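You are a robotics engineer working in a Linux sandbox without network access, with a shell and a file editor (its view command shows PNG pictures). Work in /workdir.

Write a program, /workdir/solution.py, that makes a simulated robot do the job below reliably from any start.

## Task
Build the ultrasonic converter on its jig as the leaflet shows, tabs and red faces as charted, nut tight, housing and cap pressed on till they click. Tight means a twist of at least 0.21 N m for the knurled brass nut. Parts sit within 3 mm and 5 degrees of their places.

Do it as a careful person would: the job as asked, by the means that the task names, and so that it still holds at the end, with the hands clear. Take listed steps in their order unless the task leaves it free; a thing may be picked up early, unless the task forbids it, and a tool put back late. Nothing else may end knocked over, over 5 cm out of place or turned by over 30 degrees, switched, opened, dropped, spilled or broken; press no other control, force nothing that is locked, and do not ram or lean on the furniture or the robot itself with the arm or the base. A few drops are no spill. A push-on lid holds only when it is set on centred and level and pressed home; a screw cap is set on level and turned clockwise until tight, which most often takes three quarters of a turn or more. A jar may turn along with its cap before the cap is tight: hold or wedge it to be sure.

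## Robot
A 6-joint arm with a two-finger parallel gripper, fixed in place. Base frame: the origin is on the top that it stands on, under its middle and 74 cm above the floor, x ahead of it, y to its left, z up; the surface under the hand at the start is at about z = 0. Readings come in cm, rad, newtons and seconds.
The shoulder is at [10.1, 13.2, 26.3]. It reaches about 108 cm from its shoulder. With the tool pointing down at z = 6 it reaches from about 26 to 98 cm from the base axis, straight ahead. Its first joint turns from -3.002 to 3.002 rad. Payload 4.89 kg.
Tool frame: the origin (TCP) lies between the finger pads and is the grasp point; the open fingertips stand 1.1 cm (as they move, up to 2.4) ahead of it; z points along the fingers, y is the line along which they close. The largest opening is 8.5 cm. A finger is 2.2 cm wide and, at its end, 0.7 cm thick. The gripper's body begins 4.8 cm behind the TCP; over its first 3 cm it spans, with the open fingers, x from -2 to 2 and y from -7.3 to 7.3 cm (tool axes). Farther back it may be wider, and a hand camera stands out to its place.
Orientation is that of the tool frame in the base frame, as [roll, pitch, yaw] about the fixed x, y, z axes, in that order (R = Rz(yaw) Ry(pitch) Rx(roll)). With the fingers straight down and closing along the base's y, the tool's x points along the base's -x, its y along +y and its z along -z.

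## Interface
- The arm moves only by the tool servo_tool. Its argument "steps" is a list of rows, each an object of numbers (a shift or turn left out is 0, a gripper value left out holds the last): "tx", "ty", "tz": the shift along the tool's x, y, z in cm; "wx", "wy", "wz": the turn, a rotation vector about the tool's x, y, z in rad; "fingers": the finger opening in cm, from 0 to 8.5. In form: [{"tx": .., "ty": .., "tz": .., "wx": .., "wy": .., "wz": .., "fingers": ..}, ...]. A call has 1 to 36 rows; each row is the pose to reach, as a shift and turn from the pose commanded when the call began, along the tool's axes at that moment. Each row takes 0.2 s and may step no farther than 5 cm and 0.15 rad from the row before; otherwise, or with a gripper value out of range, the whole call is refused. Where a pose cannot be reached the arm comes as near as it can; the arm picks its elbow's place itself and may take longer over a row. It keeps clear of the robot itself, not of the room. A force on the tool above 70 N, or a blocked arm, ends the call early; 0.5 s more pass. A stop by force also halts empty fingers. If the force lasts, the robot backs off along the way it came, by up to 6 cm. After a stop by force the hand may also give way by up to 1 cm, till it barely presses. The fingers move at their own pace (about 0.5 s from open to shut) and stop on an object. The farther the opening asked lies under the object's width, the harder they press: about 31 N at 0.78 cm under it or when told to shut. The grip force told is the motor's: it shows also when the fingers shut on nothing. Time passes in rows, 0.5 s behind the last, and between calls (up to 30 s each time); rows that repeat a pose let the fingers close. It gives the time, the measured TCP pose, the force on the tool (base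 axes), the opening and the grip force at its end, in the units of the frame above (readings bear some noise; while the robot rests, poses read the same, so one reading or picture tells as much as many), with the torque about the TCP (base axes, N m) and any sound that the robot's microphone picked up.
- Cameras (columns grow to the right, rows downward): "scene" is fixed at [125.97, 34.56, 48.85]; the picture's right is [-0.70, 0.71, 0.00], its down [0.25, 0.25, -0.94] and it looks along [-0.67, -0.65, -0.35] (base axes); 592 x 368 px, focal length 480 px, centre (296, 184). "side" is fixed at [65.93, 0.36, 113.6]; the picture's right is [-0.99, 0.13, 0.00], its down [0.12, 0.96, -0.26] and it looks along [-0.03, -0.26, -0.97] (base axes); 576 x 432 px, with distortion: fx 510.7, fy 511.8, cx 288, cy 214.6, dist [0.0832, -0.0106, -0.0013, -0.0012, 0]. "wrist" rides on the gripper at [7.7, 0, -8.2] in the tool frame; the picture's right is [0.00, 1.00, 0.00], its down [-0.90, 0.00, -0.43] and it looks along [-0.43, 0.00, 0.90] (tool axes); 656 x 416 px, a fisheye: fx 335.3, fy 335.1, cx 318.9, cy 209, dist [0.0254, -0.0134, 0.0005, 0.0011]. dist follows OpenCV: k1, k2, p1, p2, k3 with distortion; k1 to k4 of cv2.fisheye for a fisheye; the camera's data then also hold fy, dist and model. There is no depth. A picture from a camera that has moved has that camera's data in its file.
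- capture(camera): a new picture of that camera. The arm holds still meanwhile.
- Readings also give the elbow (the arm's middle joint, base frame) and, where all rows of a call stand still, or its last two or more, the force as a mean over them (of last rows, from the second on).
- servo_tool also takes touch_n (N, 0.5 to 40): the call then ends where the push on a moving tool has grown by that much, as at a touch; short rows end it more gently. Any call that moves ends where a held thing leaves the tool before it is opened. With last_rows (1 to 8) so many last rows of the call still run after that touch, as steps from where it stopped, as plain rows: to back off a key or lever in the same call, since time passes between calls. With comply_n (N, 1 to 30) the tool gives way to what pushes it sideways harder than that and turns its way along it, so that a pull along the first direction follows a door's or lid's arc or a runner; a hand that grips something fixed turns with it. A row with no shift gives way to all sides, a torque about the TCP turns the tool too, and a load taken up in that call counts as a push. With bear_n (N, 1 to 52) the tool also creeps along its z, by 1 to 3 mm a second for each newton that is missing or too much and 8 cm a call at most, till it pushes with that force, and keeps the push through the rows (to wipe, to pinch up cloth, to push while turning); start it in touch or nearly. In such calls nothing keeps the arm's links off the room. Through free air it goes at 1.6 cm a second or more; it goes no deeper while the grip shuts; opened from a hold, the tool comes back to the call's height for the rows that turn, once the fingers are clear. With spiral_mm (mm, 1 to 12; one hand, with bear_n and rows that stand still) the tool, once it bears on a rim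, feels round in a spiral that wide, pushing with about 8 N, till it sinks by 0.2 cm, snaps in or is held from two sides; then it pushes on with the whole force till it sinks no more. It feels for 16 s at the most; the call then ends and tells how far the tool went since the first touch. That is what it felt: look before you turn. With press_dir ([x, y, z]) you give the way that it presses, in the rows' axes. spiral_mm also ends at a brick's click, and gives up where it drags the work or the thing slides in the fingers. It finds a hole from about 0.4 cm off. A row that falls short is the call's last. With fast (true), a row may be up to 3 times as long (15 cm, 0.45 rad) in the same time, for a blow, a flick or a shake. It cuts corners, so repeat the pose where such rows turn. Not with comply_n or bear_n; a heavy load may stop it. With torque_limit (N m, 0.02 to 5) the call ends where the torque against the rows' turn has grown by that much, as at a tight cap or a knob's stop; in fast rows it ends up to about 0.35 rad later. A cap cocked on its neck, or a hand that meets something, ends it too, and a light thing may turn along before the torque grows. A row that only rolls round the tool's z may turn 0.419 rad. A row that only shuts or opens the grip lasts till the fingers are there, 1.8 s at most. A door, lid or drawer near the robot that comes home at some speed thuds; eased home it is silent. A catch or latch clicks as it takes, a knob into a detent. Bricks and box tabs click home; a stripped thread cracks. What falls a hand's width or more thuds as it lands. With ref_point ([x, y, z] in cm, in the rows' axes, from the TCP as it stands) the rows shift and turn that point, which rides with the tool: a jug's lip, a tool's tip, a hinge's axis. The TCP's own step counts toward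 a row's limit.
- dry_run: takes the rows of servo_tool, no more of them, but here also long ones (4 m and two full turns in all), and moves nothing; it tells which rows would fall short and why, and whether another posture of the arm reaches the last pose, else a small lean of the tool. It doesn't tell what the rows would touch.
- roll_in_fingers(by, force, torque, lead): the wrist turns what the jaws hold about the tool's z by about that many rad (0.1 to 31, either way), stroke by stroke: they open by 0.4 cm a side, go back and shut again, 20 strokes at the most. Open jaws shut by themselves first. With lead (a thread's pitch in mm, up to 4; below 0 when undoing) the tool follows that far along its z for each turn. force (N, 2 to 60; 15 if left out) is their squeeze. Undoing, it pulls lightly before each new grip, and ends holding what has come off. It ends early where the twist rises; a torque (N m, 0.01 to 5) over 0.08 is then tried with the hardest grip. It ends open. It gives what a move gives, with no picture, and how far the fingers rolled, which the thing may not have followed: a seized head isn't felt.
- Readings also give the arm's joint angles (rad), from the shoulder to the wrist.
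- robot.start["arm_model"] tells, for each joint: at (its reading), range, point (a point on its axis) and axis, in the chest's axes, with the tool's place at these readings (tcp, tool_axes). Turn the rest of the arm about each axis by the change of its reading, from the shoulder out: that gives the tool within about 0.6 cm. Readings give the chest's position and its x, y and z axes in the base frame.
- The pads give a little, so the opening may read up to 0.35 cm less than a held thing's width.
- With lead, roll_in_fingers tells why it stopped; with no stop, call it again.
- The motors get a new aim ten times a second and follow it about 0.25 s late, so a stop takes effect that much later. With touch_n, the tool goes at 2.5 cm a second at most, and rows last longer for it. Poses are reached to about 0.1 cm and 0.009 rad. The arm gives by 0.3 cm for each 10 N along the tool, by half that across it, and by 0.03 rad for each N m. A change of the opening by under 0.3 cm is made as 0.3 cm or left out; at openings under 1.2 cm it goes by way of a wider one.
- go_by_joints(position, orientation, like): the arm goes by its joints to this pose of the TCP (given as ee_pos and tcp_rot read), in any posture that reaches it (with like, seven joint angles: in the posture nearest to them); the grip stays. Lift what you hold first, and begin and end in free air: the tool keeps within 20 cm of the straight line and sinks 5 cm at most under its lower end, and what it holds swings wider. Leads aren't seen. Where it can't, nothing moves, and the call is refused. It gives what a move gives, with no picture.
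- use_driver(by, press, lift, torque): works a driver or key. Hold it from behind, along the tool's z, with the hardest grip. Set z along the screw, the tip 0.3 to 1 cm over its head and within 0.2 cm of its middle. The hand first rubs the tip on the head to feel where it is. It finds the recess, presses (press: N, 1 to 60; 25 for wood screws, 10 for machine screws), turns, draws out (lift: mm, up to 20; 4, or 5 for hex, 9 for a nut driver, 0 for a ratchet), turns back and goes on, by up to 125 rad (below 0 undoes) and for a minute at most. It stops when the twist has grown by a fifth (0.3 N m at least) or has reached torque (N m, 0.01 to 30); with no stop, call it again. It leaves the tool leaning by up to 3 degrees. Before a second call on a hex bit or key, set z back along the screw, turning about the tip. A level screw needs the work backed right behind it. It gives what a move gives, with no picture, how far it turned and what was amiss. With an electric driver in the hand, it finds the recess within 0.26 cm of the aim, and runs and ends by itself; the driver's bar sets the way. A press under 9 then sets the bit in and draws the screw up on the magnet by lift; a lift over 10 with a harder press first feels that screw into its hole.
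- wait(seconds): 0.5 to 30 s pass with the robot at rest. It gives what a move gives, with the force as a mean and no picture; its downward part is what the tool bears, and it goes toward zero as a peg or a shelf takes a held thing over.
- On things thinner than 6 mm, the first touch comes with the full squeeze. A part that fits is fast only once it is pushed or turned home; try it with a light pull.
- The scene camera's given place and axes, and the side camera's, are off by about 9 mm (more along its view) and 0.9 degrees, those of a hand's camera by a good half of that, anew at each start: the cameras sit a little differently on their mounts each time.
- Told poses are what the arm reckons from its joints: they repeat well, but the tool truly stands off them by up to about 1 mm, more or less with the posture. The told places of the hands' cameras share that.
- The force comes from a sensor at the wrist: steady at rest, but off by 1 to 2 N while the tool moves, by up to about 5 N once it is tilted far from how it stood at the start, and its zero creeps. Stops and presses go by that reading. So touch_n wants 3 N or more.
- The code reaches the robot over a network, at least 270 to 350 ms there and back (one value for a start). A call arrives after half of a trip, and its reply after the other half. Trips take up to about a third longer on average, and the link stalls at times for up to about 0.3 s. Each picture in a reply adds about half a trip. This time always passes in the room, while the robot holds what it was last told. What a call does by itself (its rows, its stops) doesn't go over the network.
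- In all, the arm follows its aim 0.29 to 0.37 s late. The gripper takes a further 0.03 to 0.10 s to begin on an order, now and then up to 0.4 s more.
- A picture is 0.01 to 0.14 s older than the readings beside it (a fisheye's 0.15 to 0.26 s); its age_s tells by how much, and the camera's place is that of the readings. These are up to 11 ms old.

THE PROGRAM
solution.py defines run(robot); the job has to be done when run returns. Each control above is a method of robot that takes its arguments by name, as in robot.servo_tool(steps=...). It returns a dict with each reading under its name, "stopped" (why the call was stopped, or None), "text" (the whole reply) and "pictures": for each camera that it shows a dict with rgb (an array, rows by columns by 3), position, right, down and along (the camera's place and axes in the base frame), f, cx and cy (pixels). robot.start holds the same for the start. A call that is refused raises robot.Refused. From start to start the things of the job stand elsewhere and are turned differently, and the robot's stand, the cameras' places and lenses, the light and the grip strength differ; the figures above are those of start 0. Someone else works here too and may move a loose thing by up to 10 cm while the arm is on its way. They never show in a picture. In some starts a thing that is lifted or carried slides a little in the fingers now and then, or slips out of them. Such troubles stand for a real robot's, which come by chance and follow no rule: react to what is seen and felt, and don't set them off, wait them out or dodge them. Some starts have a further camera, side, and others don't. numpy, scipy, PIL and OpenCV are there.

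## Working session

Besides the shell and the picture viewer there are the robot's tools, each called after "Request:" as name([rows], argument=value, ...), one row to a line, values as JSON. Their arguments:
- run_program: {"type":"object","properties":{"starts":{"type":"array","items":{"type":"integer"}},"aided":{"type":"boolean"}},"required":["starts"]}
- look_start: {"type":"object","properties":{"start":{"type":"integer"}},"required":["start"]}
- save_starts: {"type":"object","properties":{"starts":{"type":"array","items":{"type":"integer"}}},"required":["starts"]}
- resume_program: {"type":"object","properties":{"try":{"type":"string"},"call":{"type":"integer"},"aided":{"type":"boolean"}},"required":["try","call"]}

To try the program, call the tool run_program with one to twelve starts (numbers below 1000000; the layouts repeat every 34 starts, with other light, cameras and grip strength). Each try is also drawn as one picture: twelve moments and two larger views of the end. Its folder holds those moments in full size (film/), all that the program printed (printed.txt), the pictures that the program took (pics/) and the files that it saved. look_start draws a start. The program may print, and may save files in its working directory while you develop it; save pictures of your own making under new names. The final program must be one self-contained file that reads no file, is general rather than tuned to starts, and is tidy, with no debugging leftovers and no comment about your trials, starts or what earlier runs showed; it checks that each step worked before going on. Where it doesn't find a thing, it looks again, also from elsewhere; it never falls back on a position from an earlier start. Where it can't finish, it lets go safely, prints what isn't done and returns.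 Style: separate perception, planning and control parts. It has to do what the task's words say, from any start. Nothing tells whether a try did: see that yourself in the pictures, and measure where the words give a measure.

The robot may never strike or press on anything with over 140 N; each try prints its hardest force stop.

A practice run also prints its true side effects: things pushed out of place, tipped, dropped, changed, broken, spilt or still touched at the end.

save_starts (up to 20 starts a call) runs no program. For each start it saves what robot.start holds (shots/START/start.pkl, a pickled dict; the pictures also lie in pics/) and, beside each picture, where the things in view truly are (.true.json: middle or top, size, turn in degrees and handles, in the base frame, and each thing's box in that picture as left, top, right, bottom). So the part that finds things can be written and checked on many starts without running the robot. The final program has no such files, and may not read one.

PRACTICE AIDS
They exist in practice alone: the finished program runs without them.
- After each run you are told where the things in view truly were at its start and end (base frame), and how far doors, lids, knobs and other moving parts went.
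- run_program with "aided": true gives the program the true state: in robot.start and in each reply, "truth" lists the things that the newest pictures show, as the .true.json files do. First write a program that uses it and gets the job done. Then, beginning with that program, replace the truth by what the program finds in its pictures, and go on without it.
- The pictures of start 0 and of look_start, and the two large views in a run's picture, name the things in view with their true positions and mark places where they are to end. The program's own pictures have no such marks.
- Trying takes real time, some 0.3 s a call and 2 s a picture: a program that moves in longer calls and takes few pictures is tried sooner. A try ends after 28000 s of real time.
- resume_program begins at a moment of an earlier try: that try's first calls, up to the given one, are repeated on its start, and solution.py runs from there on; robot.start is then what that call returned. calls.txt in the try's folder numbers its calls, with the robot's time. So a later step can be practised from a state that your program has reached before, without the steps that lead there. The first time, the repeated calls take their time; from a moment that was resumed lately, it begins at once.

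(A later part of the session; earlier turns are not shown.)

```bash
cd /workdir/dev; cat src/n_grasp.py src/p_control.py
```

```text
# ----------------------------------------------------------------------------
# Planning: how to take a thing and where to set it
# ----------------------------------------------------------------------------

STANDOFF = 7.0      # the fingers come and go from this far back
CAMERA = np.array([7.7, 0.0, -8.2])
TILTS = np.radians([0, 10, -10, 20, -20, 30, -30, 40, -40, 50, -50, 60, -60, 70, -70])


def pointing_down(facing, tilt=0.0):
    """Tool axes with the camera towards `facing`, and the fingers swung that way by `tilt`."""
    return turn(facing * UP) @ FLIPPED @ turn([0, tilt, 0])


def backed(tool, by):
    return tool.shifted(-by * tool.axis)


def holding(load, place):
    """The tool pose that brings a held thing to a place."""
    return place @ load.pose.inverse()


@dataclass
class Grasp:
    """A way to take a thing: the tool's pose, and the thing as it will lie in the tool frame."""
    thing: Thing
    tool: Pose
    load: Thing
    width: float
    gape: float

    @property
    def opening(self):
        return self.width + self.gape

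    @property
    def way_out(self):
        """Straight up off the peg or the bolt, then back along the fingers."""
        lifted = self.tool.shifted(max(1.5, (BOLT_TOP + 1 - self.thing.foot) * self.thing.on_bolt) * UP)
        return [lifted, backed(lifted, STANDOFF - 1.5)]

    @property
    def slant(self):
        """The swing about the closing line from the tool's -z to the thing's z."""
        return float(np.arctan2(self.load.pose.axis[0], -self.load.pose.axis[2]))

    def following(self, thing):
        return replace(self, thing=thing, tool=thing.pose @ self.thing.pose.inverse() @ self.tool)


def _across_lying(thing, facing, tilt, roll):
    """The pads go as low as the ground allows, and no nearer to the foot than standing it up will.

    `roll` swings the hand round the thing's axis."""
    kind, axes = thing.kind, pointing_down(facing, tilt)
    top = -np.sign(axes[:, 2] @ thing.pose.axis) * thing.pose.axis if kind.plain and tilt else thing.pose.axis
    corners = np.array([[x, 0, fingertip(2 * kind.radius)] for x in (-1.1, 1.1)]) @ axes.T
    along = (-0.2 if kind is HOUSING else 0.2 - kind.height / 2) - (corners @ top).min()
    depth = min((kind.radius - 0.15 - (kind.radius + 1.1) * abs(np.sin(roll))) / np.cos(roll), 1.9)
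    swing = turn(roll * thing.pose.axis)
    return Pose(thing.pose.p + along * top - (depth + corners[:, 2].min()) * swing @ UP, swing @ axes)


def _round_standing(thing, facing, tilt):
    kind = thing.kind
    frame = thing.pose.R if thing.pose.axis[2] > 0 else thing.pose.R @ FLIPPED
    axes, corner = frame @ pointing_down(facing, tilt), 0.8 * np.clip(tilt / 0.8, -1, 1)
    spot = thing.pose.p + (kind.grip - kind.height / 2) * frame[:, 2]
    return Pose(spot - axes @ [-corner, 0, fingertip(2 * kind.radius)], axes)


def _by_tab(thing, facing, tilt, inset):
    """A flat electrode can't be pinched off the ground, but the edges of its tab can."""
    axes = thing.pose.R @ pointing_down(facing, tilt)
    spot = thing.pose.out([TAB[0] - inset, 0, 0.2 + 1.1 * abs(np.sin(tilt))])
    return Pose(spot - axes @ [0, 0, fingertip(2 * TAB[1])], axes)


def _by_lowered_tab(thing, facing, tilt, aside, depth):
    """Upside down, the tab is taken from beside the disc's edge, or by its bend from just short of it."""
    axes = thing.pose.R @ FLIPPED @ pointing_down(facing, tilt)
    tip = [-np.cos(facing) * aside, 0, fingertip(2 * TAB[1]) - depth]
    return Pose(thing.pose.out([ELECTRODE.radius, 0, 0]) - axes @ tip, axes)


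def _off_the_ground(tool, openings, others):
    """The tool pose, raised between its pads till the fingers clear the bench, the boards and the plate."""
    slabs = [solid for solid in others if solid.pose.p[2] < BOARD[2] and isinstance(solid, Box)]
    gap = min(nearest(slabs, tool.out(finger_points(round(opening, 1)))) for opening in openings)
    way = UP - tool.R[2, 1] * tool.R[:, 1]
    return tool.shifted(max(0.0, 0.1 - gap) * way / max(way[2], 0.3))


def _pads_hold(grasp):
    """Whether enough of the thing's flank lies between the pads; of an electrode, its tab's edge but not its disc."""
    kind = grasp.load.kind

    def length_held(start, end, margin):
        points = grasp.load.pose.out(np.linspace(start, end, 21))
        inside = (np.abs(points[:, 0]) < 1.1 - 2 * margin) & (points[:, 2] < fingertip(grasp.width) - margin)
        return inside.mean() * np.linalg.norm(end - start)

    if kind is not ELECTRODE:
        return length_held(-kind.height / 2 * UP, kind.height / 2 * UP, 0.05) >= min(0.25 * kind.height, 1.0)
    edge, bend = np.array([kind.radius - 0.07, 0, 0]), np.array([TAB[0], 0, 0])
    return (length_held(edge, bend, 0.05) + length_held(bend, bend + TAB[2] * UP, 0.05) >= 0.4
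            and not length_held(-edge, edge, -0.03))


def _raw_grasps(thing, tilt, roll, gape, others):
    """With a roll, the pads meet an electrode askew and set it straight as they shut."""
    width = 2 * (TAB[1] if thing.kind is ELECTRODE else thing.kind.radius)
    if thing.kind is ELECTRODE and thing.pose.axis[2] > 0:
        insets = (-0.15, 0.65) if roll else (-0.15,)
        tools = [_by_tab(thing, facing, tilt, inset) for facing in (np.pi, 0) for inset in insets]
    elif thing.kind is ELECTRODE:
        tools = [_by_lowered_tab(thing, facing, tilt, *reach) for facing in (np.pi, 0) for reach in ((1.2, 1.0), (0.3, -0.08))]
    elif thing.lying:
        tools = [_across_lying(thing, bearing(thing.pose.axis) + way, tilt, roll) for way in (0, np.pi)]
    else:
        tools = [_round_standing(thing, facing, tilt) for facing in np.radians(np.arange(0, 360, 15))]
    tip = Pose(fingertip(width) * UP)
    skew = tip @ Pose(np.zeros(3), turn([roll * (thing.kind is ELECTRODE), 0, 0])) @ tip.inverse()
    tools = [_off_the_ground(tool @ skew, (width, width + gape), others) for tool in tools]
    return filter(_pads_hold, (Grasp(thing.at(thing.pose), tool, thing.at(skew @ tool.inverse() @ thing.pose), width, gape)
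                               for tool in tools))


def find_grasps(bench, thing, wanted, rolls=(0.0,)):
    """The wanted ways to take a thing, about the best first; they are worked out as they are asked for."""
    others = bench.solids()
    for gape in (1.5, 0.7):
        for lean in np.unique(np.abs(TILTS)):
            found = []
            tilts = TILTS[np.abs(TILTS) == lean]
            for grasp in (g for tilt in tilts for roll in rolls for g in _raw_grasps(thing, tilt, roll, gape, others)):
                tool = grasp.tool
                stations = [tool, backed(tool, 3), backed(tool, STANDOFF), *grasp.way_out]
                if (wanted(grasp) and all(joints_for(pose) is not None for pose in stations)
                        and finger_room(tool, grasp.opening, thing.solids()) > 0.05
                        and finger_room(tool, grasp.width, others) > 0.03
                        and all(has_room(pose, grasp.opening, others, 0.05) for pose in stations)):
                    found.append(grasp)
            yield from sorted(found, key=lambda g: _awkwardness(g, others))


def _awkwardness(grasp, others):
    joints = joints_for(grasp.tool)
    fingers = grasp.tool.out(finger_points(round(grasp.opening, 1)))
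    beside = min(solid.distance(fingers).min() for solid in others)
    cost = 3 * max(0, 1.0 - beside) + max(0, 4 - arm_room(joints, others)) + 0.1 * abs(joints[5])
    cost += 0.5 * (grasp.tool.R[2, 0] < -0.1) + 5 * abs(grasp.tool.R[2, 1])
    return cost + 2 * (grasp.load.kind is ELECTRODE and grasp.load.pose.p[0] < 0)


def hover_rise(step):
    """How far over its seat a part is clear of the bolt, or the cap of the connector."""
    top = STEPS[0][1] + HOUSING.height + CONNECTOR[1] if step.kind is CAP else BOLT_TOP
    return top + 1.0 - step.foot


def release_gap(grasp, place):
    """How far over its seat a thing is let go, so that the fingertips stay above what is there."""
    tips = holding(grasp.load, place).out(grid([-1.1, 1.1], [0], fingertip(grasp.width)))
    return max(0.0, place.p[2] - grasp.load.kind.height / 2 + 0.12 - tips[:, 2].min())


def plan_fitting(bench, grasp, step):
    """A pose of the part on its seat, in the jig's frame, for which the hand has room all the way down."""
    solids, options = bench.solids(), []
    face = FLIPPED if step.face == EITHER and abs(grasp.slant) > np.pi / 2 else np.eye(3)
    for yaw in np.radians(np.arange(0, 360, 15)) if step.tab is None else [0]:
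        seat = Pose(step.seat.p, turn(yaw * UP) @ step.seat.R @ face)
        tool = holding(grasp.load, bench.jig @ seat).shifted(release_gap(grasp, seat) * UP)
        if all(has_room(tool.shifted(f * hover_rise(step) * UP), grasp.opening, solids, 0.02) for f in (0, 0.5, 1.2)):
            joints, across = joints_for(tool), abs(tool.R[:, 1] @ bench.jig.R[:, 0])
            options.append((3 * across + 0.3 * abs(joints[5]) + abs(joints[4] - np.pi / 2), seat))
    return min(options, key=lambda o: o[0])[1] if options else None


def upright_tilt(grasp, step):
    """The tool's tilt when it holds the thing the right way up."""
    turns = [0, np.pi] if step.face == EITHER else [0 if step.face > 0 else np.pi]
    return min((wrap(grasp.slant + t) for t in turns), key=abs)


def fits_on(step, grasp, slack=0.0):
    """Whether the grasp will do at the jig; what is screwed or pressed on is held from straight above."""
    return abs(upright_tilt(grasp, step)) < slack + (0.03 if step.kind in FASTENED else 0.55)


def righting_leans(step, thing):
    """The leans at which to let a thing go so that it ends upright or, if upside down, at least on its side.

    Short of its tipping lean it falls on its foot by itself."""
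    kind = thing.kind
    if thing.is_way_up(step):
        return [0.0]
    if thing.lying:
        return [0.0] + [0.5 * kind.tipping] * (kind.height < 2 * kind.radius)
    return [0.85 * kind.tipping] * (kind.height < 1) + [np.pi / 2] * (kind.height > 0.5)


def righting_tilts(step, lean, steepest, grasp):
    """The tool tilts at which the held thing has this lean."""
    return [tilt for tilt in wrap(upright_tilt(grasp, step) + np.unique([lean, -lean])) if -0.8 < tilt < steepest]


def level_tilts(thing, grasp):
    """The least tool tilt at which the thing would be set down squarely, about the way up that it is."""
    quarters = round(np.arccos(np.clip(thing.pose.axis[2], -1, 1)) / (np.pi / 2))
    if thing.kind is ELECTRODE and quarters:
        return [np.arcsin(grasp.tool.R[2, 0])]
    return [min((wrap(grasp.slant + way * quarters * np.pi / 2) for way in (1, -1)), key=abs)]


def free_spots(bench):
    """Spots on the bench with room round them and for the arm, about the handiest first."""
    solids, given = bench.solids(), []
    spots = bench.jig.out(grid(np.arange(-39, 40, 3), np.arange(-21, 10, 3), 0.0))
    gaps = np.min([solid.distance(spots + UP) for solid in solids + STAND], 0)
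    strain = np.abs(np.linalg.norm(spots[:, :2] - SHOULDER[:2], axis=1) - 58) + 30 * ramp(spots[:, 0], 15, -5)
    costs = 0.1 * strain + 0.03 * np.linalg.norm(spots - bench.jig.p, axis=1) + np.maximum(0, 10 - gaps)
    for spot in spots[np.argsort(costs)]:
        over = Pose(spot + 6 * UP, pointing_down(bearing(SHOULDER - spot)))
        if all(level_gap(spot, other) > 5 for other in given) and has_room(over, 0.0, solids, 1.0, 2.0):
            given.append(spot)
            yield spot


def fitting_grasps(bench, thing, step):
    """The ways to take a thing with which it can go straight to its seat."""
    return (grasp for grasp in find_grasps(bench, thing, partial(fits_on, step)) if plan_fitting(bench, grasp, step))


def _parkings_at(spot, grasp, tilts, solids):
    """The ways to set a held thing on a spot with the tool at one of these tilts, the handiest first."""
    options = []
    for tilt in tilts:
        for facing in np.radians(np.arange(0, 360, 20)):
            parked = grasp.load.at(Pose(spot, pointing_down(facing, tilt) @ grasp.load.pose.R))
            parked = parked.at(parked.pose.shifted(-parked.foot * UP))
            tool = holding(grasp.load, parked.pose)
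            if joints_for(tool) is None:
                continue
            drop = max(0.0, 0.1 - finger_room(tool, grasp.width, []))
            stations = [pose.shifted(drop * UP) for pose in (tool, tool.shifted(3 * UP), backed(tool, STANDOFF))]
            if (drop < 0.8 and nearest(solids, parked.points + UP) > 0.9
                    and all(has_room(pose, grasp.opening, solids, 0.05) for pose in stations)):
                joints = joints_for(stations[0])
                cost = abs(joints[4] - np.pi / 2) + 0.2 * abs(joints[5]) + max(0, 5 - arm_room(joints, solids))
                options.append((cost, parked))
    return [parked for _, parked in sorted(options, key=lambda o: o[0])]


def _is_handy(bench, thing, step):
    """Whether a thing that rests so can be brought to its seat, or at least stood up."""
    if thing.is_way_up(step):
        return any(fitting_grasps(bench, thing, step))
    return any(find_grasps(bench, thing, partial(righting_tilts, step, righting_leans(step, thing)[-1], 1.15)))


def find_parkings(bench, grasp, tilts, step):
    """Poses in which to set a held thing down, with the tool at one of these tilts, so that it is better to take."""
    def options(spot):
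        found = _parkings_at(spot, grasp, tilts, bench.solids())
        return found if found and (found[0].lying or found[0].kind is ELECTRODE) else found[:1]

    for parked in islice((parked for spot in islice(free_spots(bench), 12) for parked in options(spot)), 60):
        topples = 0.1 < parked.lean < 0.9 * parked.kind.tipping and parked.pose.axis[2] * step.face >= 0
        if topples or _is_handy(bench, parked, step):
            yield parked.pose


@dataclass
class Plan:
    """Take a thing and bring it to its seat; or, given a rule for the tool's tilts, park it for a better grasp."""
    thing: Thing
    grasp: Grasp
    parking: callable = None


def plan_handling(bench, things, step):
    """Plans that bring one of the things to its seat, or else stand it up, or else move it; about the best first."""
    rests = [bench.without(thing) for thing in things]
    for thing, rest in zip(things, rests):
        yield from (Plan(thing, grasp) for grasp in islice(fitting_grasps(rest, thing, step), 6))
    for thing, rest in zip(things, rests):
        stages = [(partial(righting_tilts, step, lean, steepest), [0.0])
                  for lean in righting_leans(step, thing) for steepest in (1.1, 1.32)]
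        rolls = (0.05, 0.2, 0.35) if thing.kind is ELECTRODE else (0.2, 0.35, 0.5) if thing.lying else ()
        stages += [(partial(level_tilts, thing), sorted({roll, -roll})) for roll in (0.0, *rolls)]
        for tilts, rolls in stages:
            parks = {}
            for grasp in islice(find_grasps(rest, thing, tilts, rolls), 30):
                hold = round(grasp.slant, 1), grasp.gape
                if hold not in parks and len(parks) < 4:
                    parks[hold] = any(find_parkings(rest, grasp, tilts(grasp), step))
                if parks.get(hold):
                    yield Plan(thing, grasp, tilts)


def plan_drags(bench, thing):
    """For a thing that can't be gripped: poses of the shut fingertips on its top, each with a pull to more open ground."""
    solids, goal = bench.solids() + STAND, next(free_spots(bench), bench.jig.p)
    body = thing.points + 0.3 * UP

    def cost(pull):
        gaps = [min(solid.distance(body + f * pull).min() for solid in solids) for f in (0.15, 0.4, 0.7, 1.0)]
        return 0.15 * level_gap(thing.pose.p + pull, goal) - min(gaps[-1], 3) - 10 * min(0, *gaps)

    top = thing.pose.p + min(thing.pose.p[2] - thing.foot, thing.kind.height / 2 / max(np.cos(thing.lean), 0.1)) * UP
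    for pull in sorted(4.0 * heading(np.arange(16) * np.pi / 8), key=cost)[:3]:
        for tilt in TILTS[:11]:
            for facing in bearing(pull) + np.pi / 6 * np.array([0, 6, 1, 7, -1, 5, 2, 8, -2, 4, 3, 9]):
                axes = pointing_down(facing, tilt)
                tool = Pose(top - axes @ [-1.1 * np.sign(tilt), 0, fingertip(0)], axes)
                stations = [pose.shifted(f * pull) for pose in (tool, backed(tool, STANDOFF)) for f in (0, 0.5, 1)]
                if all(has_room(pose, 0.0, bench.solids(), 0.03) for pose in stations):
                    yield tool, pull


def find_viewpoints(bench, joints, target, distance, tilts, facings=None, opening=8.5, sight=0.26):
    """Tool poses from which the hand camera has a clear view of a point, the handiest first.

    The first of the tilts is the one wished for.  The point is to show `sight` rad from the tool's z, towards the fingers."""
    solids, screens, found = bench.solids(), replace(bench, jig=None, built=[]).fixtures(), []
    for tilt in tilts:
        for facing in np.radians(np.arange(0, 360, 20)) if facings is None else facings:
            axes = pointing_down(facing, tilt)
            eye = target - distance * axes @ [-np.sin(sight), 0, np.cos(sight)]
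            tool = Pose(eye - axes @ CAMERA, axes)
            if has_room(tool, opening, solids, 2.0, 2.0) and in_sight(eye, target + UP, screens, 0.5):
                found.append((4 * abs(tilt - tilts[0]) + 0.4 * np.abs(joints_for(tool) - joints).sum(), tool))
    return [tool for _, tool in sorted(found, key=lambda f: f[0])]


# ----------------------------------------------------------------------------
# Control
# ----------------------------------------------------------------------------

GIVE = 0.03     # of the arm, in cm for each N along the tool
NUDGES = [np.zeros(3)] + [size * heading(k * 2 * np.pi / 6 + offset)
                          for size, offset in ((0.08, 0.0), (0.16, 0.5)) for k in (0, 3, 1, 4, 2, 5)]


class Hand:
    """Turns poses in the base frame into the robot's calls, and keeps its last readings."""

    def __init__(self, robot):
        self.robot = robot
        self.clicks = 0
        self._note(robot.start)

    def _note(self, reply):
        self.reply = reply
        self.pose = Pose(np.array(reply["ee_pos"], float), Rotation.from_euler("xyz", reply["tcp_rot"]).as_matrix())
        self.joints = np.delete(reply["joint angles"], 2)
        self.opening = reply["grip_width"]
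        self.clicks += any(sound in str(reply.get("heard")) for sound in ("snap", "click"))
        stopped = reply.get("stopped")
        if stopped and "left the tool" in stopped:
            raise Dropped("it slipped out of the fingers")
        return stopped

    def _rows(self, poses):
        rows = []
        for pose in poses:
            step = self.pose.inverse() @ pose
            values = np.r_[step.p, Rotation.from_matrix(step.R).as_rotvec()]
            rows.append(dict(zip(("tx", "ty", "tz", "wx", "wy", "wz"), map(float, values))))
        return rows

    def follow(self, poses, opening=None, **options):
        """Go through the poses; tells whether the hand got to the last one unhindered."""
        poses = list(poses)
        while poses:
            poses = line(self.pose, poses[0], 4.9, 0.147)[:-1] + poses
            count = next((i for i, pose in enumerate(poses[:34]) if self.pose.angle_to(pose) > 2.8), 34)
            batch, poses = poses[:count], poses[count:]
            rows = self._rows(batch + batch[-1:])
            if opening is not None:
                rows[0]["fingers"] = float(np.clip(opening, 0, 8.5))
            if (self._note(self.robot.servo_tool(steps=rows, **options))
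                    or np.linalg.norm(self.pose.p - batch[-1].p) > 1.0 or self.pose.angle_to(batch[-1]) > 0.06):
                return False
        return True

    def straight(self, goal, step=3.0, **options):
        return self.follow(line(self.pose, goal, step), **options)

    def shift(self, by, step=3.0, **options):
        return self.straight(self.pose.shifted(by), step, **options)

    def feel_down(self, goal, step, touch, slack=0.15, ceiling=np.inf):
        """Lower the hand to a pose; where it snags below the ceiling, ease off and try again a little to the side.

        Gives the sideways shift with which it got there, or None."""
        for nudge in NUDGES:
            aim = goal.shifted(nudge)
            if nudge.any():
                self.shift(0.3 * UP)
                self.straight(aim.shifted((self.pose.p[2] - aim.p[2]) * UP))
            if self.straight(aim, step, touch_n=touch) or self.pose.p[2] - goal.p[2] < slack:
                return nudge
            if self.pose.p[2] > ceiling:
                break
        return None

    def fingers(self, opening):
        self._note(self.robot.servo_tool(steps=[{"fingers": float(np.clip(opening, 0, 8.5))}] * 3))

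    def holds(self, width):
        return self.reply["grip_force"] > 5 and abs(self.opening - width) < 0.55

    def press_home(self, forces):
        """Push along the fingers, harder each time, till something clicks; tells whether it did."""
        clicks = self.clicks
        for force in forces:
            self._note(self.robot.servo_tool(steps=[{"tz": 0.0}] * 12, bear_n=force))
            self._note(self.robot.servo_tool(steps=[{"tz": -GIVE * abs(self.reply["contact_force"][2])}] * 2))
            if self.clicks > clicks:
                return True
        return False

    def screw(self, by, torque, lead):
        """Turn a nut in the fingers; tells whether the twist rose to the torque."""
        stopped = self._note(self.robot.roll_in_fingers(by=by, force=20, torque=torque, lead=lead))
        return "twist" in (stopped or "")

    def picture(self):
        return self.robot.capture(camera="wrist")["pictures"]["wrist"]
```

```bash
cd /workdir/dev; cat src/r_look.py src/s_job.py
```

```text
# ----------------------------------------------------------------------------
# The job: getting about and looking
# ----------------------------------------------------------------------------

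CERTAIN, SURE, DOUBTFUL = 0.62, 0.45, 0.2   # scores of a sighting


def count_near(things, thing):
    return sum(other.kind is thing.kind and level_gap(other.pose.p, thing.pose.p) < 2 for other in things)


class Scout:
    """Moves the hand through free air, and keeps the picture of the bench up to date."""

    def __init__(self, robot):
        self.hand = Hand(robot)
        self.bench = Bench()
        self.mount = None
        self.grasp = None
        self.guesses = []

    def look(self):
        return View(self.hand.picture(), self.mount, self.hand.pose, self.hand.opening)

    def travel(self, goal, opening=None):
        """Go to a pose by a free way; tells whether the hand got there."""
        width = self.hand.opening if opening is None else opening
        path = plan_path(self.hand.joints, goal, width, self.bench.solids(), self.grasp and self.grasp.load)
        return path is not None and self.hand.follow(path, opening)

    def look_at(self, target, distance, tilts=(0, 0.3, -0.3, 0.6, -0.6, 0.85), facings=None):
        """A view of a point from the handiest place, in a list that is empty if there is none."""
        for tool in find_viewpoints(self.bench, self.hand.joints, target, distance, tilts, facings)[:4]:
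            if self.travel(tool, 8.5):
                return [self.look()]
        return []

    def find_jig(self):
        """Look for the jig where the start pictures hint at it, else all round; then measure it."""
        hints = [hint for picture in self.hand.robot.start["pictures"].values() for hint in spot_jig(View(picture))]
        hints = [bearing(pose.p - SHOULDER) for score, pose in sorted(hints, key=lambda h: -h[0])[:2] if score > 0.6]
        for way in hints + list(np.radians([0, -45, -90, 45, 90, -115, 115])):
            lookout = Pose(SHOULDER + 38 * heading(way) + 8 * UP, pointing_down(way + np.pi, -0.2))
            if self.travel(lookout, 8.5):
                for score, rough in spot_jig(self.look())[:1]:
                    views = self._measure_jig(rough) if score > 0.72 else None
                    if views:
                        return views
        raise Trouble("the jig was not found")

    def _place_jig(self, jig):
        """Until the leaflet and the chart are measured, keep off all the bench's back."""
        self.bench.jig = jig
        self.bench.cards = [jig @ Pose.level([x, 13, 0]) for x in (-40, 0, 40)]

    def _measure_jig(self, rough):
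        self._place_jig(rough)
        views = []
        for way, (distance, tilt) in enumerate(((24, 0.0), (20, -0.3), (28, -0.3), (23, 0.15), (19, -0.15))):
            facings = rough.yaw + np.pi * (0.4 * way + np.array([0, 0.15, -0.15]))
            views += self.look_at(rough.out(5 * UP), distance, (tilt, tilt / 2), facings)
        fit = calibrate(views)
        if fit is None or fit.support < 0.55:
            return None
        self.mount = fit.mount
        for view in views:
            view.remount(fit.mount)
        self._place_jig(fit.pose)
        return views

    def survey(self):
        """Find the jig, the leaflet, the chart, the boards and the parts."""
        views = self.find_jig()
        bench = self.bench
        side = np.sign(bench.jig.into(SHOULDER)[0])
        for x, y in ((38, -2), (19, -6), (0, 0), (-19, -6), (-38, -2)):
            views += self.look_at(bench.jig.out([side * x, y, 0]), 40)
        for x in (25, -25, 0, None):
            cards = find_cards(views, bench.jig)
            if len(cards) == 2:
                bench.cards = cards
                break
            views += [] if x is None else self.look_at(bench.jig.out([x, 10, 0]), 42)
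        self.search({step.kind for step in LEAFLET}, views, bench.jig.p, 100, any_way=False)
        bench.pegs = [Cylinder.between(Pose(t.pose.p * [1, 1, 0]), max(0.8, t.kind.radius - 0.6), BOARD[2], PEG_LEVEL)
                      for t in bench.loose if t.foot > BOARD[2]] + screw_heads(bench.jig)

    def missing(self, kind):
        there = self.bench.loose + self.bench.built
        return sum(step.kind is kind for step in LEAFLET) - sum(thing.kind is kind for thing in there)

    def search(self, kinds, views, around, spread, any_way=True):
        """Look from more and more places, at first near `around`, till no part of these kinds is missing.

        Only when all the bench has been seen will a faint sighting do; one that led nowhere before counts less."""
        fresh, tried, examined = list(views), [], []
        for count in range(16):
            if fresh:
                self._place_boards(find_boards(views, self.bench))
                self._take_stock(kinds, fresh, views, any_way or count > 7, examined)
            if not any(self.missing(kind) for kind in kinds):
                return
            tried.append(least_seen(views, self.bench, around, spread, tried))
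            fresh = self.look_at(tried[-1], 32)
            views += fresh
        for sighting in sorted(examined, key=lambda s: -s.score * 0.7 ** count_near(self.guesses, s.thing)):
            thing = sighting.thing
            if sighting.score > 0.6 * SURE and self.missing(thing.kind) and not self.bench.is_taken(thing):
                self.guesses.append(thing)
                self.bench.loose.append(thing)

    def _place_boards(self, boards):
        """Note the boards; what stands on one that has been moved has gone with it."""
        bench = self.bench
        for board in boards:
            old = min(bench.boards, key=lambda b: level_gap(b.p, board.p), default=None)
            if old is None or (len(bench.boards) < 2 and level_gap(old.p, board.p) > 12):
                bench.boards.append(board)
            elif 1.2 < level_gap(old.p, board.p) < 12:
                board = Pose.level(board.p, old.yaw + wrap(2 * (board.yaw - old.yaw)) / 2)
                for item in bench.pegs + bench.loose:
                    if (np.abs(old.into(item.pose.p))[:2] < BOARD[:2]).all():
                        item.pose = board @ old.inverse() @ item.pose
                old.p, old.R = board.p, board.R

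    def _take_stock(self, kinds, fresh, views, any_way, examined):
        bench = self.bench
        sightings = [s for kind in kinds if self.missing(kind)
                     for s in find_parts(fresh, views, kind, bench, any_way, self.missing(kind))]
        for sighting in sorted(sightings, key=lambda s: -s.score):
            thing = sighting.thing
            if sighting.score < DOUBTFUL or not self.missing(thing.kind) or bench.is_taken(thing):
                continue
            if sighting.score > SURE and not any_way and thing.kind is not HOUSING:
                bench.loose.append(self._turned(thing, views))
            elif not count_near([s.thing for s in examined], thing):
                closer = self.examine(thing, any_way)
                examined += [Sighting(thing, 0.0), closer]
                if closer.score > (SURE if thing.kind is HOUSING else CERTAIN) * (1 if any_way else 0.75):
                    bench.loose.append(closer.thing)

    def examine(self, thing, any_way):
        """Look closely at a supposed part from two or three sides; gives the best sighting there."""
        distance = 21 + thing.kind.height / 2
        views = self.look_at(thing.pose.p, distance)
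        for swing in (2.2, -2.2) if any_way else (2.2,):
            side = bearing(self.hand.pose.R[:, 0]) + swing + np.array([0, 0.5, -0.5])
            views += self.look_at(thing.pose.p, distance, (-0.25, 0.0, 0.6), side)
        best = next(iter(find_parts(views, views, thing.kind, self.bench, any_way)), Sighting(thing, 0.0))
        return Sighting(self._turned(best.thing, views), best.score)

    def _turned(self, thing, views):
        others = self.bench.fixtures()
        return with_tab(best_views(views, thing.pose.p + UP, others), thing, others).thing


# ----------------------------------------------------------------------------
# The job: fetching parts
# ----------------------------------------------------------------------------

SQUEEZES = {HOUSING: 0.9, WASHER: 0.3}      # how far under a part's width the fingers are told to go


class Fetcher(Scout):
    """Takes parts and sets them down."""

    def __init__(self, robot):
        super().__init__(robot)
        self.last_seen = None

    def fetch(self, step):
        """Take a part so that it can go on its seat."""
        for _ in range(12):
            things = self._stock(step)
            plan = next((p for p in islice(plan_handling(self.bench, things, step), 16)
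                         if self.travel(backed(p.grasp.tool, STANDOFF), p.grasp.opening)), None)
            if plan is None:
                self._drag(things[0])
            elif self._is_there(plan.thing) and self._take(plan.thing, plan.grasp.following(plan.thing)):
                if plan.parking is None:
                    return
                self.park(step, plan.parking(self.grasp))
        raise Trouble("it could not be taken")

    def _drag(self, thing):
        """Draw a part that can't be gripped towards open ground, under the shut fingertips."""
        if thing.on_bolt:
            raise Trouble("the hand can't get at it")
        hand = self.hand
        for tool, pull in islice(plan_drags(self.bench.without(thing), thing), 6):
            if self.travel(backed(tool, STANDOFF), 0.0):
                if (hand.straight(backed(tool, 1.5), touch_n=6)
                        and not hand.straight(tool.shifted(-thing.lean * thing.kind.radius * UP - 0.4 * UP), 0.15, touch_n=4)):
                    hand.shift(pull - 0.1 * UP, 0.5, touch_n=15)
                hand.straight(backed(hand.pose, STANDOFF))
                break
        self._lose(thing)

    def _stock(self, step):
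        """The loose parts that will do for a step, the handiest first; missing ones are looked for."""
        bench = self.bench
        if self.last_seen is not None or not any(t.kind is step.kind for t in bench.loose):
            around, self.last_seen = bench.jig.p if self.last_seen is None else self.last_seen, None
            self.search({step.kind}, [], around, 8)
        things = [t for t in bench.loose if t.kind is step.kind]
        if not things:
            raise Trouble("it was not found")
        things.sort(key=lambda t: (not t.is_way_up(step), t.lean))
        return [t for t in things if t.on_bolt] or things

    def _lose(self, thing):
        self.bench.loose.remove(thing)
        self.last_seen = thing.pose.p

    def _is_there(self, thing):
        """Look at a part again from where the hand stands off; tells whether it is about where it was."""
        if thing.on_bolt:
            return True
        sighting = confirm(self.look(), thing, self.bench)
        if sighting.score < 0.7 * SURE:
            self._lose(thing)
            return False
        before, thing.pose = thing.pose, sighting.thing.pose
        return np.linalg.norm(thing.pose.p - before.p) + 3 * thing.pose.angle_to(before) < 0.8

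    def reach_in(self, tool):
        """Bring the open fingers round a part; tells whether they got there."""
        hand = self.hand
        if hand.straight(backed(tool, 2.5), touch_n=8) and not hand.straight(tool, 0.3, touch_n=5):
            hand.shift(0.2 * UP)
        return np.linalg.norm(hand.pose.p - tool.p) < 0.4

    def _take(self, thing, grasp):
        hand = self.hand
        if self.reach_in(grasp.tool):
            if thing.kind is WASHER and thing.foot < PEG_LEVEL - 0.3 and thing.lean < 0.1:
                hand.shift(-0.4 * UP, 0.08, touch_n=3)
            hand.fingers(grasp.width - SQUEEZES.get(thing.kind, 0.5))
        if not hand.holds(grasp.width):
            hand.fingers(grasp.opening)
            hand.straight(backed(grasp.tool, STANDOFF))
            self._lose(thing)
            if thing.on_bolt:
                raise Dropped("it could not be gripped")
            return False
        self.bench.loose.remove(thing)
        load = hand.pose.inverse() @ grasp.tool @ grasp.load.pose
        shift = (grasp.load.pose.p - load.p) * [0, 1, 0]
        self.grasp = replace(grasp, load=thing.at(load.shifted(shift)))
        self.look()
        hand.follow(line(hand.pose, grasp.way_out[0], 0.5) + line(*grasp.way_out, 2))
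        return True

    def check_load(self):
        """Look at the held part and note how it lies in the fingers; gives the view."""
        if not self.hand.holds(self.grasp.width):
            raise Dropped("it is no longer in the fingers")
        view = self.look()
        self.held = fit_held(view, self.held)
        return view

    @property
    def held(self):
        return self.grasp.load.at(self.hand.pose @ self.grasp.load.pose)

    @held.setter
    def held(self, thing):
        self.grasp = replace(self.grasp, load=thing.at(self.hand.pose.inverse() @ thing.pose))

    def let_go(self):
        self.hand.fingers(self.grasp.opening)
        thing, self.grasp = self.held, None
        return thing

    def note_drop(self):
        """Open the fingers, in case the part still hangs in them, and draw back from where it fell."""
        hand = self.hand
        if self.grasp is not None:
            self.last_seen = self.let_go().pose.p * [1, 1, 0]
        if hand.pose.p[2] < 9:
            hand.straight(backed(hand.pose, 5), touch_n=8)

    def park(self, step, tilts=()):
        """Set the held part down gently on a free spot: with the tool at one of the tilts, else the way up that it is."""
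        hand = self.hand
        places = (place for choice in (tilts, level_tilts(self.held, self.grasp))
                  for place in islice(find_parkings(self.bench, self.grasp, choice, step), 6))
        place = next((p for p in places if self.travel(holding(self.grasp.load, p).shifted(3 * UP))), None)
        if place is None:
            raise Trouble("there is no way to a free spot")
        self.check_load()
        tool = holding(self.grasp.load, place)
        hand.straight(tool.shifted(0.8 * UP), touch_n=6)
        thing = self.lower(tool.p[2] - 0.5, 0.08)
        if thing.lean < 0.1 or (thing.lean > 1.45 and thing.kind.height > 1):
            self.bench.loose.append(levelled(thing, self.bench))
        else:
            self.last_seen = thing.pose.p

    def lower(self, height, step):
        """Lower the held part till it touches, let go and draw back; gives the part."""
        hand = self.hand
        hand.shift((height - hand.pose.p[2]) * UP, step, touch_n=3)
        hand.shift(0.12 * UP)
        thing = self.let_go()
        hand.straight(backed(hand.pose, STANDOFF), 1.5)
        return thing


# ----------------------------------------------------------------------------
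# The job: building
# ----------------------------------------------------------------------------

PITCH = 0.15            # of the bolt's thread
THREAD_START = 12.4     # the nut's foot, set on the bolt but not yet turned
TIGHT = 0.33            # N m
TAB_SLACK = np.radians(3.1)
PUSHES = {HOUSING: (20, 30, 42), CAP: (14, 20, 28)}


class Builder(Fetcher):
    """Goes through the leaflet's steps."""

    def do(self, step):
        """Bring a part to its seat and see that it is home; take it off and try again if it is not."""
        for _ in range(8):
            try:
                fastened = self._bring(step)
            except Dropped as trouble:
                print(f"{step.name}: {trouble}")
                self.note_drop()
                fastened = False
            if self.last_seen is not None and level_gap(self.last_seen, self.bench.jig.p) > 8:
                continue
            thing, home = self._inspect(step, fastened)
            if step.kind in FASTENED and not home and thing is not None and sits_square(thing, step):
                thing, home = self._inspect(step, self._fasten(step, thing))
            self.last_seen = self.bench.jig.p if thing is None else None
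            if home:
                self.bench.built.append(Thing(step.kind, self.bench.jig @ step.seat))
                return
            self.bench.loose += [] if thing is None else [thing]
        raise Trouble("it did not go home")

    def _bring(self, step):
        """Fetch a part and set it on; tells whether it clicked or got tight."""
        fit = {NUT: self._screw_on, HOUSING: self._press_on, CAP: self._press_on}.get(step.kind, self._stack)
        for _ in range(3):
            self.fetch(step)
            for _ in range(2):
                seat = plan_fitting(self.bench, self.grasp, step) if fits_on(step, self.grasp, 0.2) else None
                try:
                    if seat is not None:
                        return fit(step, seat, self._aim(step, seat))
                except Snagged as trouble:
                    print(f"{step.name}: {trouble}")
                    self.hand.shift(max(0.0, step.foot + hover_rise(step) - self.held.foot) * UP, 0.4, touch_n=14)
                    self.check_load()
                    if isinstance(trouble, UpsideDown):
                        step = replace(step, face=1)
                        self.held = self.held.flipped() if self.held.is_way_up(step) else self.held
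            self.park(step)
        raise Trouble("it could not be set on")

    def _aim(self, step, seat):
        """Hover over the seat and look; gives the tool pose that has the held part right on it."""
        rise = hover_rise(step) * UP
        tool = holding(self.grasp.load, self.bench.jig @ seat)
        if not self.travel(tool.shifted(rise + 1.5 * UP)):
            raise Snagged("there is no way to the jig")
        for _ in range(3):
            self.hand.straight(tool.shifted(rise), touch_n=8)
            view = self.check_load()
            before, tool = tool, holding(self.grasp.load, find_seat(view, self.bench, self.held, step) @ seat)
            if before.angle_to(tool) > 0.2:
                raise Snagged("it has turned in the fingers")
            if level_gap(before.p, tool.p) < 0.3 and before.angle_to(tool) < 0.05:
                break
        return tool

    def _thread_on(self, step, seat, tool):
        """Feel the part over the bolt's tip and the sleeve's rim, and down to where it is let go."""
        hand = self.hand
        end = THREAD_START - step.foot if step.kind is NUT else release_gap(self.grasp, seat)
        ledges = [BOLT_TOP] + [SEAT + SLEEVE.height] * (step.kind in (ELECTRODE, RING))
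        for ledge in np.array(ledges) - step.foot:
            hand.straight(tool.shifted((ledge + 0.3) * UP), 0.5, touch_n=4)
            touch = tool.p[2] + ledge
            nudge = hand.feel_down(tool.shifted(max(ledge - 0.5, end) * UP), 0.07, 3.5, ceiling=touch + 0.2)
            if nudge is None:
                self.held = self.held.at(self.held.pose.shifted(-np.clip(hand.pose.p[2] - touch, 0, 1) * UP))
                raise Snagged("it does not go on the bolt")
            tool = tool.shifted(nudge)
        if hand.feel_down(tool.shifted(end * UP), 0.2, 9, 0.25) is None:
            raise Snagged("it does not go down the bolt")

    def _stack(self, step, seat, tool):
        self._thread_on(step, seat, tool)
        self.look()
        self.let_go()
        return False

    def _screw_on(self, step, seat, tool):
        self._thread_on(step, seat, tool)
        self.hand.shift(-0.9 * UP, 0.1, touch_n=4)
        if self.held.foot < THREAD_START - 0.6:
            raise UpsideDown("it slides over the thread")
        return self._tighten(step, self.let_go().foot)

    def _tighten(self, step, foot):
        """Turn down the nut that is between the open fingers, keeping upright over the bolt."""
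        hand = self.hand
        seated = self.bench.jig.out((step.foot + NUT.grip + fingertip(2 * NUT.radius)) * UP)
        rise = foot - step.foot
        for _ in range(6):
            hand.straight(Pose(seated + rise * UP, pointing_down(bearing(hand.pose.R[:, 0]))), touch_n=8)
            if hand.screw(4 * np.pi, TIGHT, 10 * PITCH):
                return hand.opening > 2 * NUT.radius
            rise = max(hand.pose.p[2] - seated[2], -0.1)
        return False

    def _press_on(self, step, seat, tool):
        hand, clicks = self.hand, self.hand.clicks
        start, pace = (0.3, 0.25) if step.kind is HOUSING else (1.0, 0.07)
        hand.straight(tool.shifted((hover_rise(step) - 0.6) * UP), 0.5, touch_n=6)
        if hand.feel_down(tool.shifted(start * UP), pace, 5) is None:
            raise Snagged("it does not go on")
        clicked = hand.clicks > clicks or hand.press_home(PUSHES[step.kind])
        self.let_go()
        return clicked

    def _fasten(self, step, thing):
        """Tighten a nut that already sits on the bolt, or press housing or cap home with the fingertips."""
        hand, thing = self.hand, thing.at(self.bench.jig @ step.seat.shifted((thing.foot - step.foot) * UP))
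        for grasp in islice(find_grasps(self.bench, thing, partial(fits_on, step)), 4):
            if step.kind is NUT:
                if self.travel(backed(grasp.tool, STANDOFF), grasp.opening) and self.reach_in(grasp.tool):
                    return self._tighten(step, thing.foot)
                continue
            top = thing.pose.out((step.kind.height / 2 + CONNECTOR[1] * (step.kind is HOUSING)) * UP)
            tool = Pose(top + fingertip(0) * UP, grasp.tool.R)
            if self.travel(tool.shifted(3 * UP)):
                hand.fingers(0)
                hand.straight(tool.shifted(-0.5 * UP), 0.15, touch_n=4)
                return hand.press_home(PUSHES[step.kind])
        return False

    def _inspect(self, step, fastened):
        """Look at the stack from up to three sides; gives the part if it is on the bolt, and whether it is home."""
        hand, bench = self.hand, self.bench
        hand.shift(max(step.foot + hover_rise(step) + 3.5 - hand.pose.p[2], 1.0) * UP, 1.5)
        seat, views = bench.jig @ step.seat, [self.look()]
        first = bearing(hand.pose.R[:, 0]) if step.tab is None else seat.yaw + 2.4
        for swing in (0.0, 1.5, 3.5):
            side = first + swing
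            views += self.look_at(seat.p, 20 + step.kind.height / 2, (-0.3, -0.15, 0.0), side + np.array([0, 0.3, -0.3]))
            sighting = find_on_bolt(views, step, bench)
            thing = sighting.thing if sighting.score > 0.75 * SURE else None
            print(step.name, "%.2f" % sighting.score, seat.into(sighting.thing.pose.p), np.degrees([sighting.thing.lean, wrap(sighting.thing.pose.yaw - seat.yaw)]))
            if thing is not None and is_seated(thing, step, seat, fastened):
                return thing, True
        return thing, False

    def give_up(self, step):
        """Set down what is in the fingers, on a free spot if there is a way to one."""
        try:
            if self.grasp is not None:
                self.park(step)
        except Dropped:
            self.note_drop()
        except Trouble:
            self.lower(0.0, 0.3)

    def stand_clear(self):
        self.hand.straight(backed(self.hand.pose, 6), touch_n=8)


def sits_square(thing, step):
    """Whether a part stands level and the right way up, low enough to be fastened from there."""
    return thing.lean < 0.08 and thing.is_way_up(step) and -0.5 < thing.foot - step.foot < 1.4


def is_seated(thing, step, seat, fastened):
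    """Whether a part on the bolt is as the leaflet and the chart have it."""
    if step.kind in FASTENED:
        return fastened and sits_square(thing, step) and thing.foot - step.foot < 0.4
    return (sits_square(thing, step) and thing.foot - step.foot < 0.25
            and (step.tab is None or abs(wrap(thing.pose.yaw - seat.yaw)) < TAB_SLACK))


def run(robot):
    builder = Builder(robot)
    left = list(LEAFLET)
    try:
        builder.survey()
        while left:
            builder.do(left[0])
            left.pop(0)
        print("The converter is built.")
    except (Trouble, robot.Refused) as trouble:
        print(f"Stopped at the {left[0].name}: {trouble}. Not done: {', '.join(step.name for step in left)}.")
        builder.give_up(left[0])
    builder.stand_clear()
```

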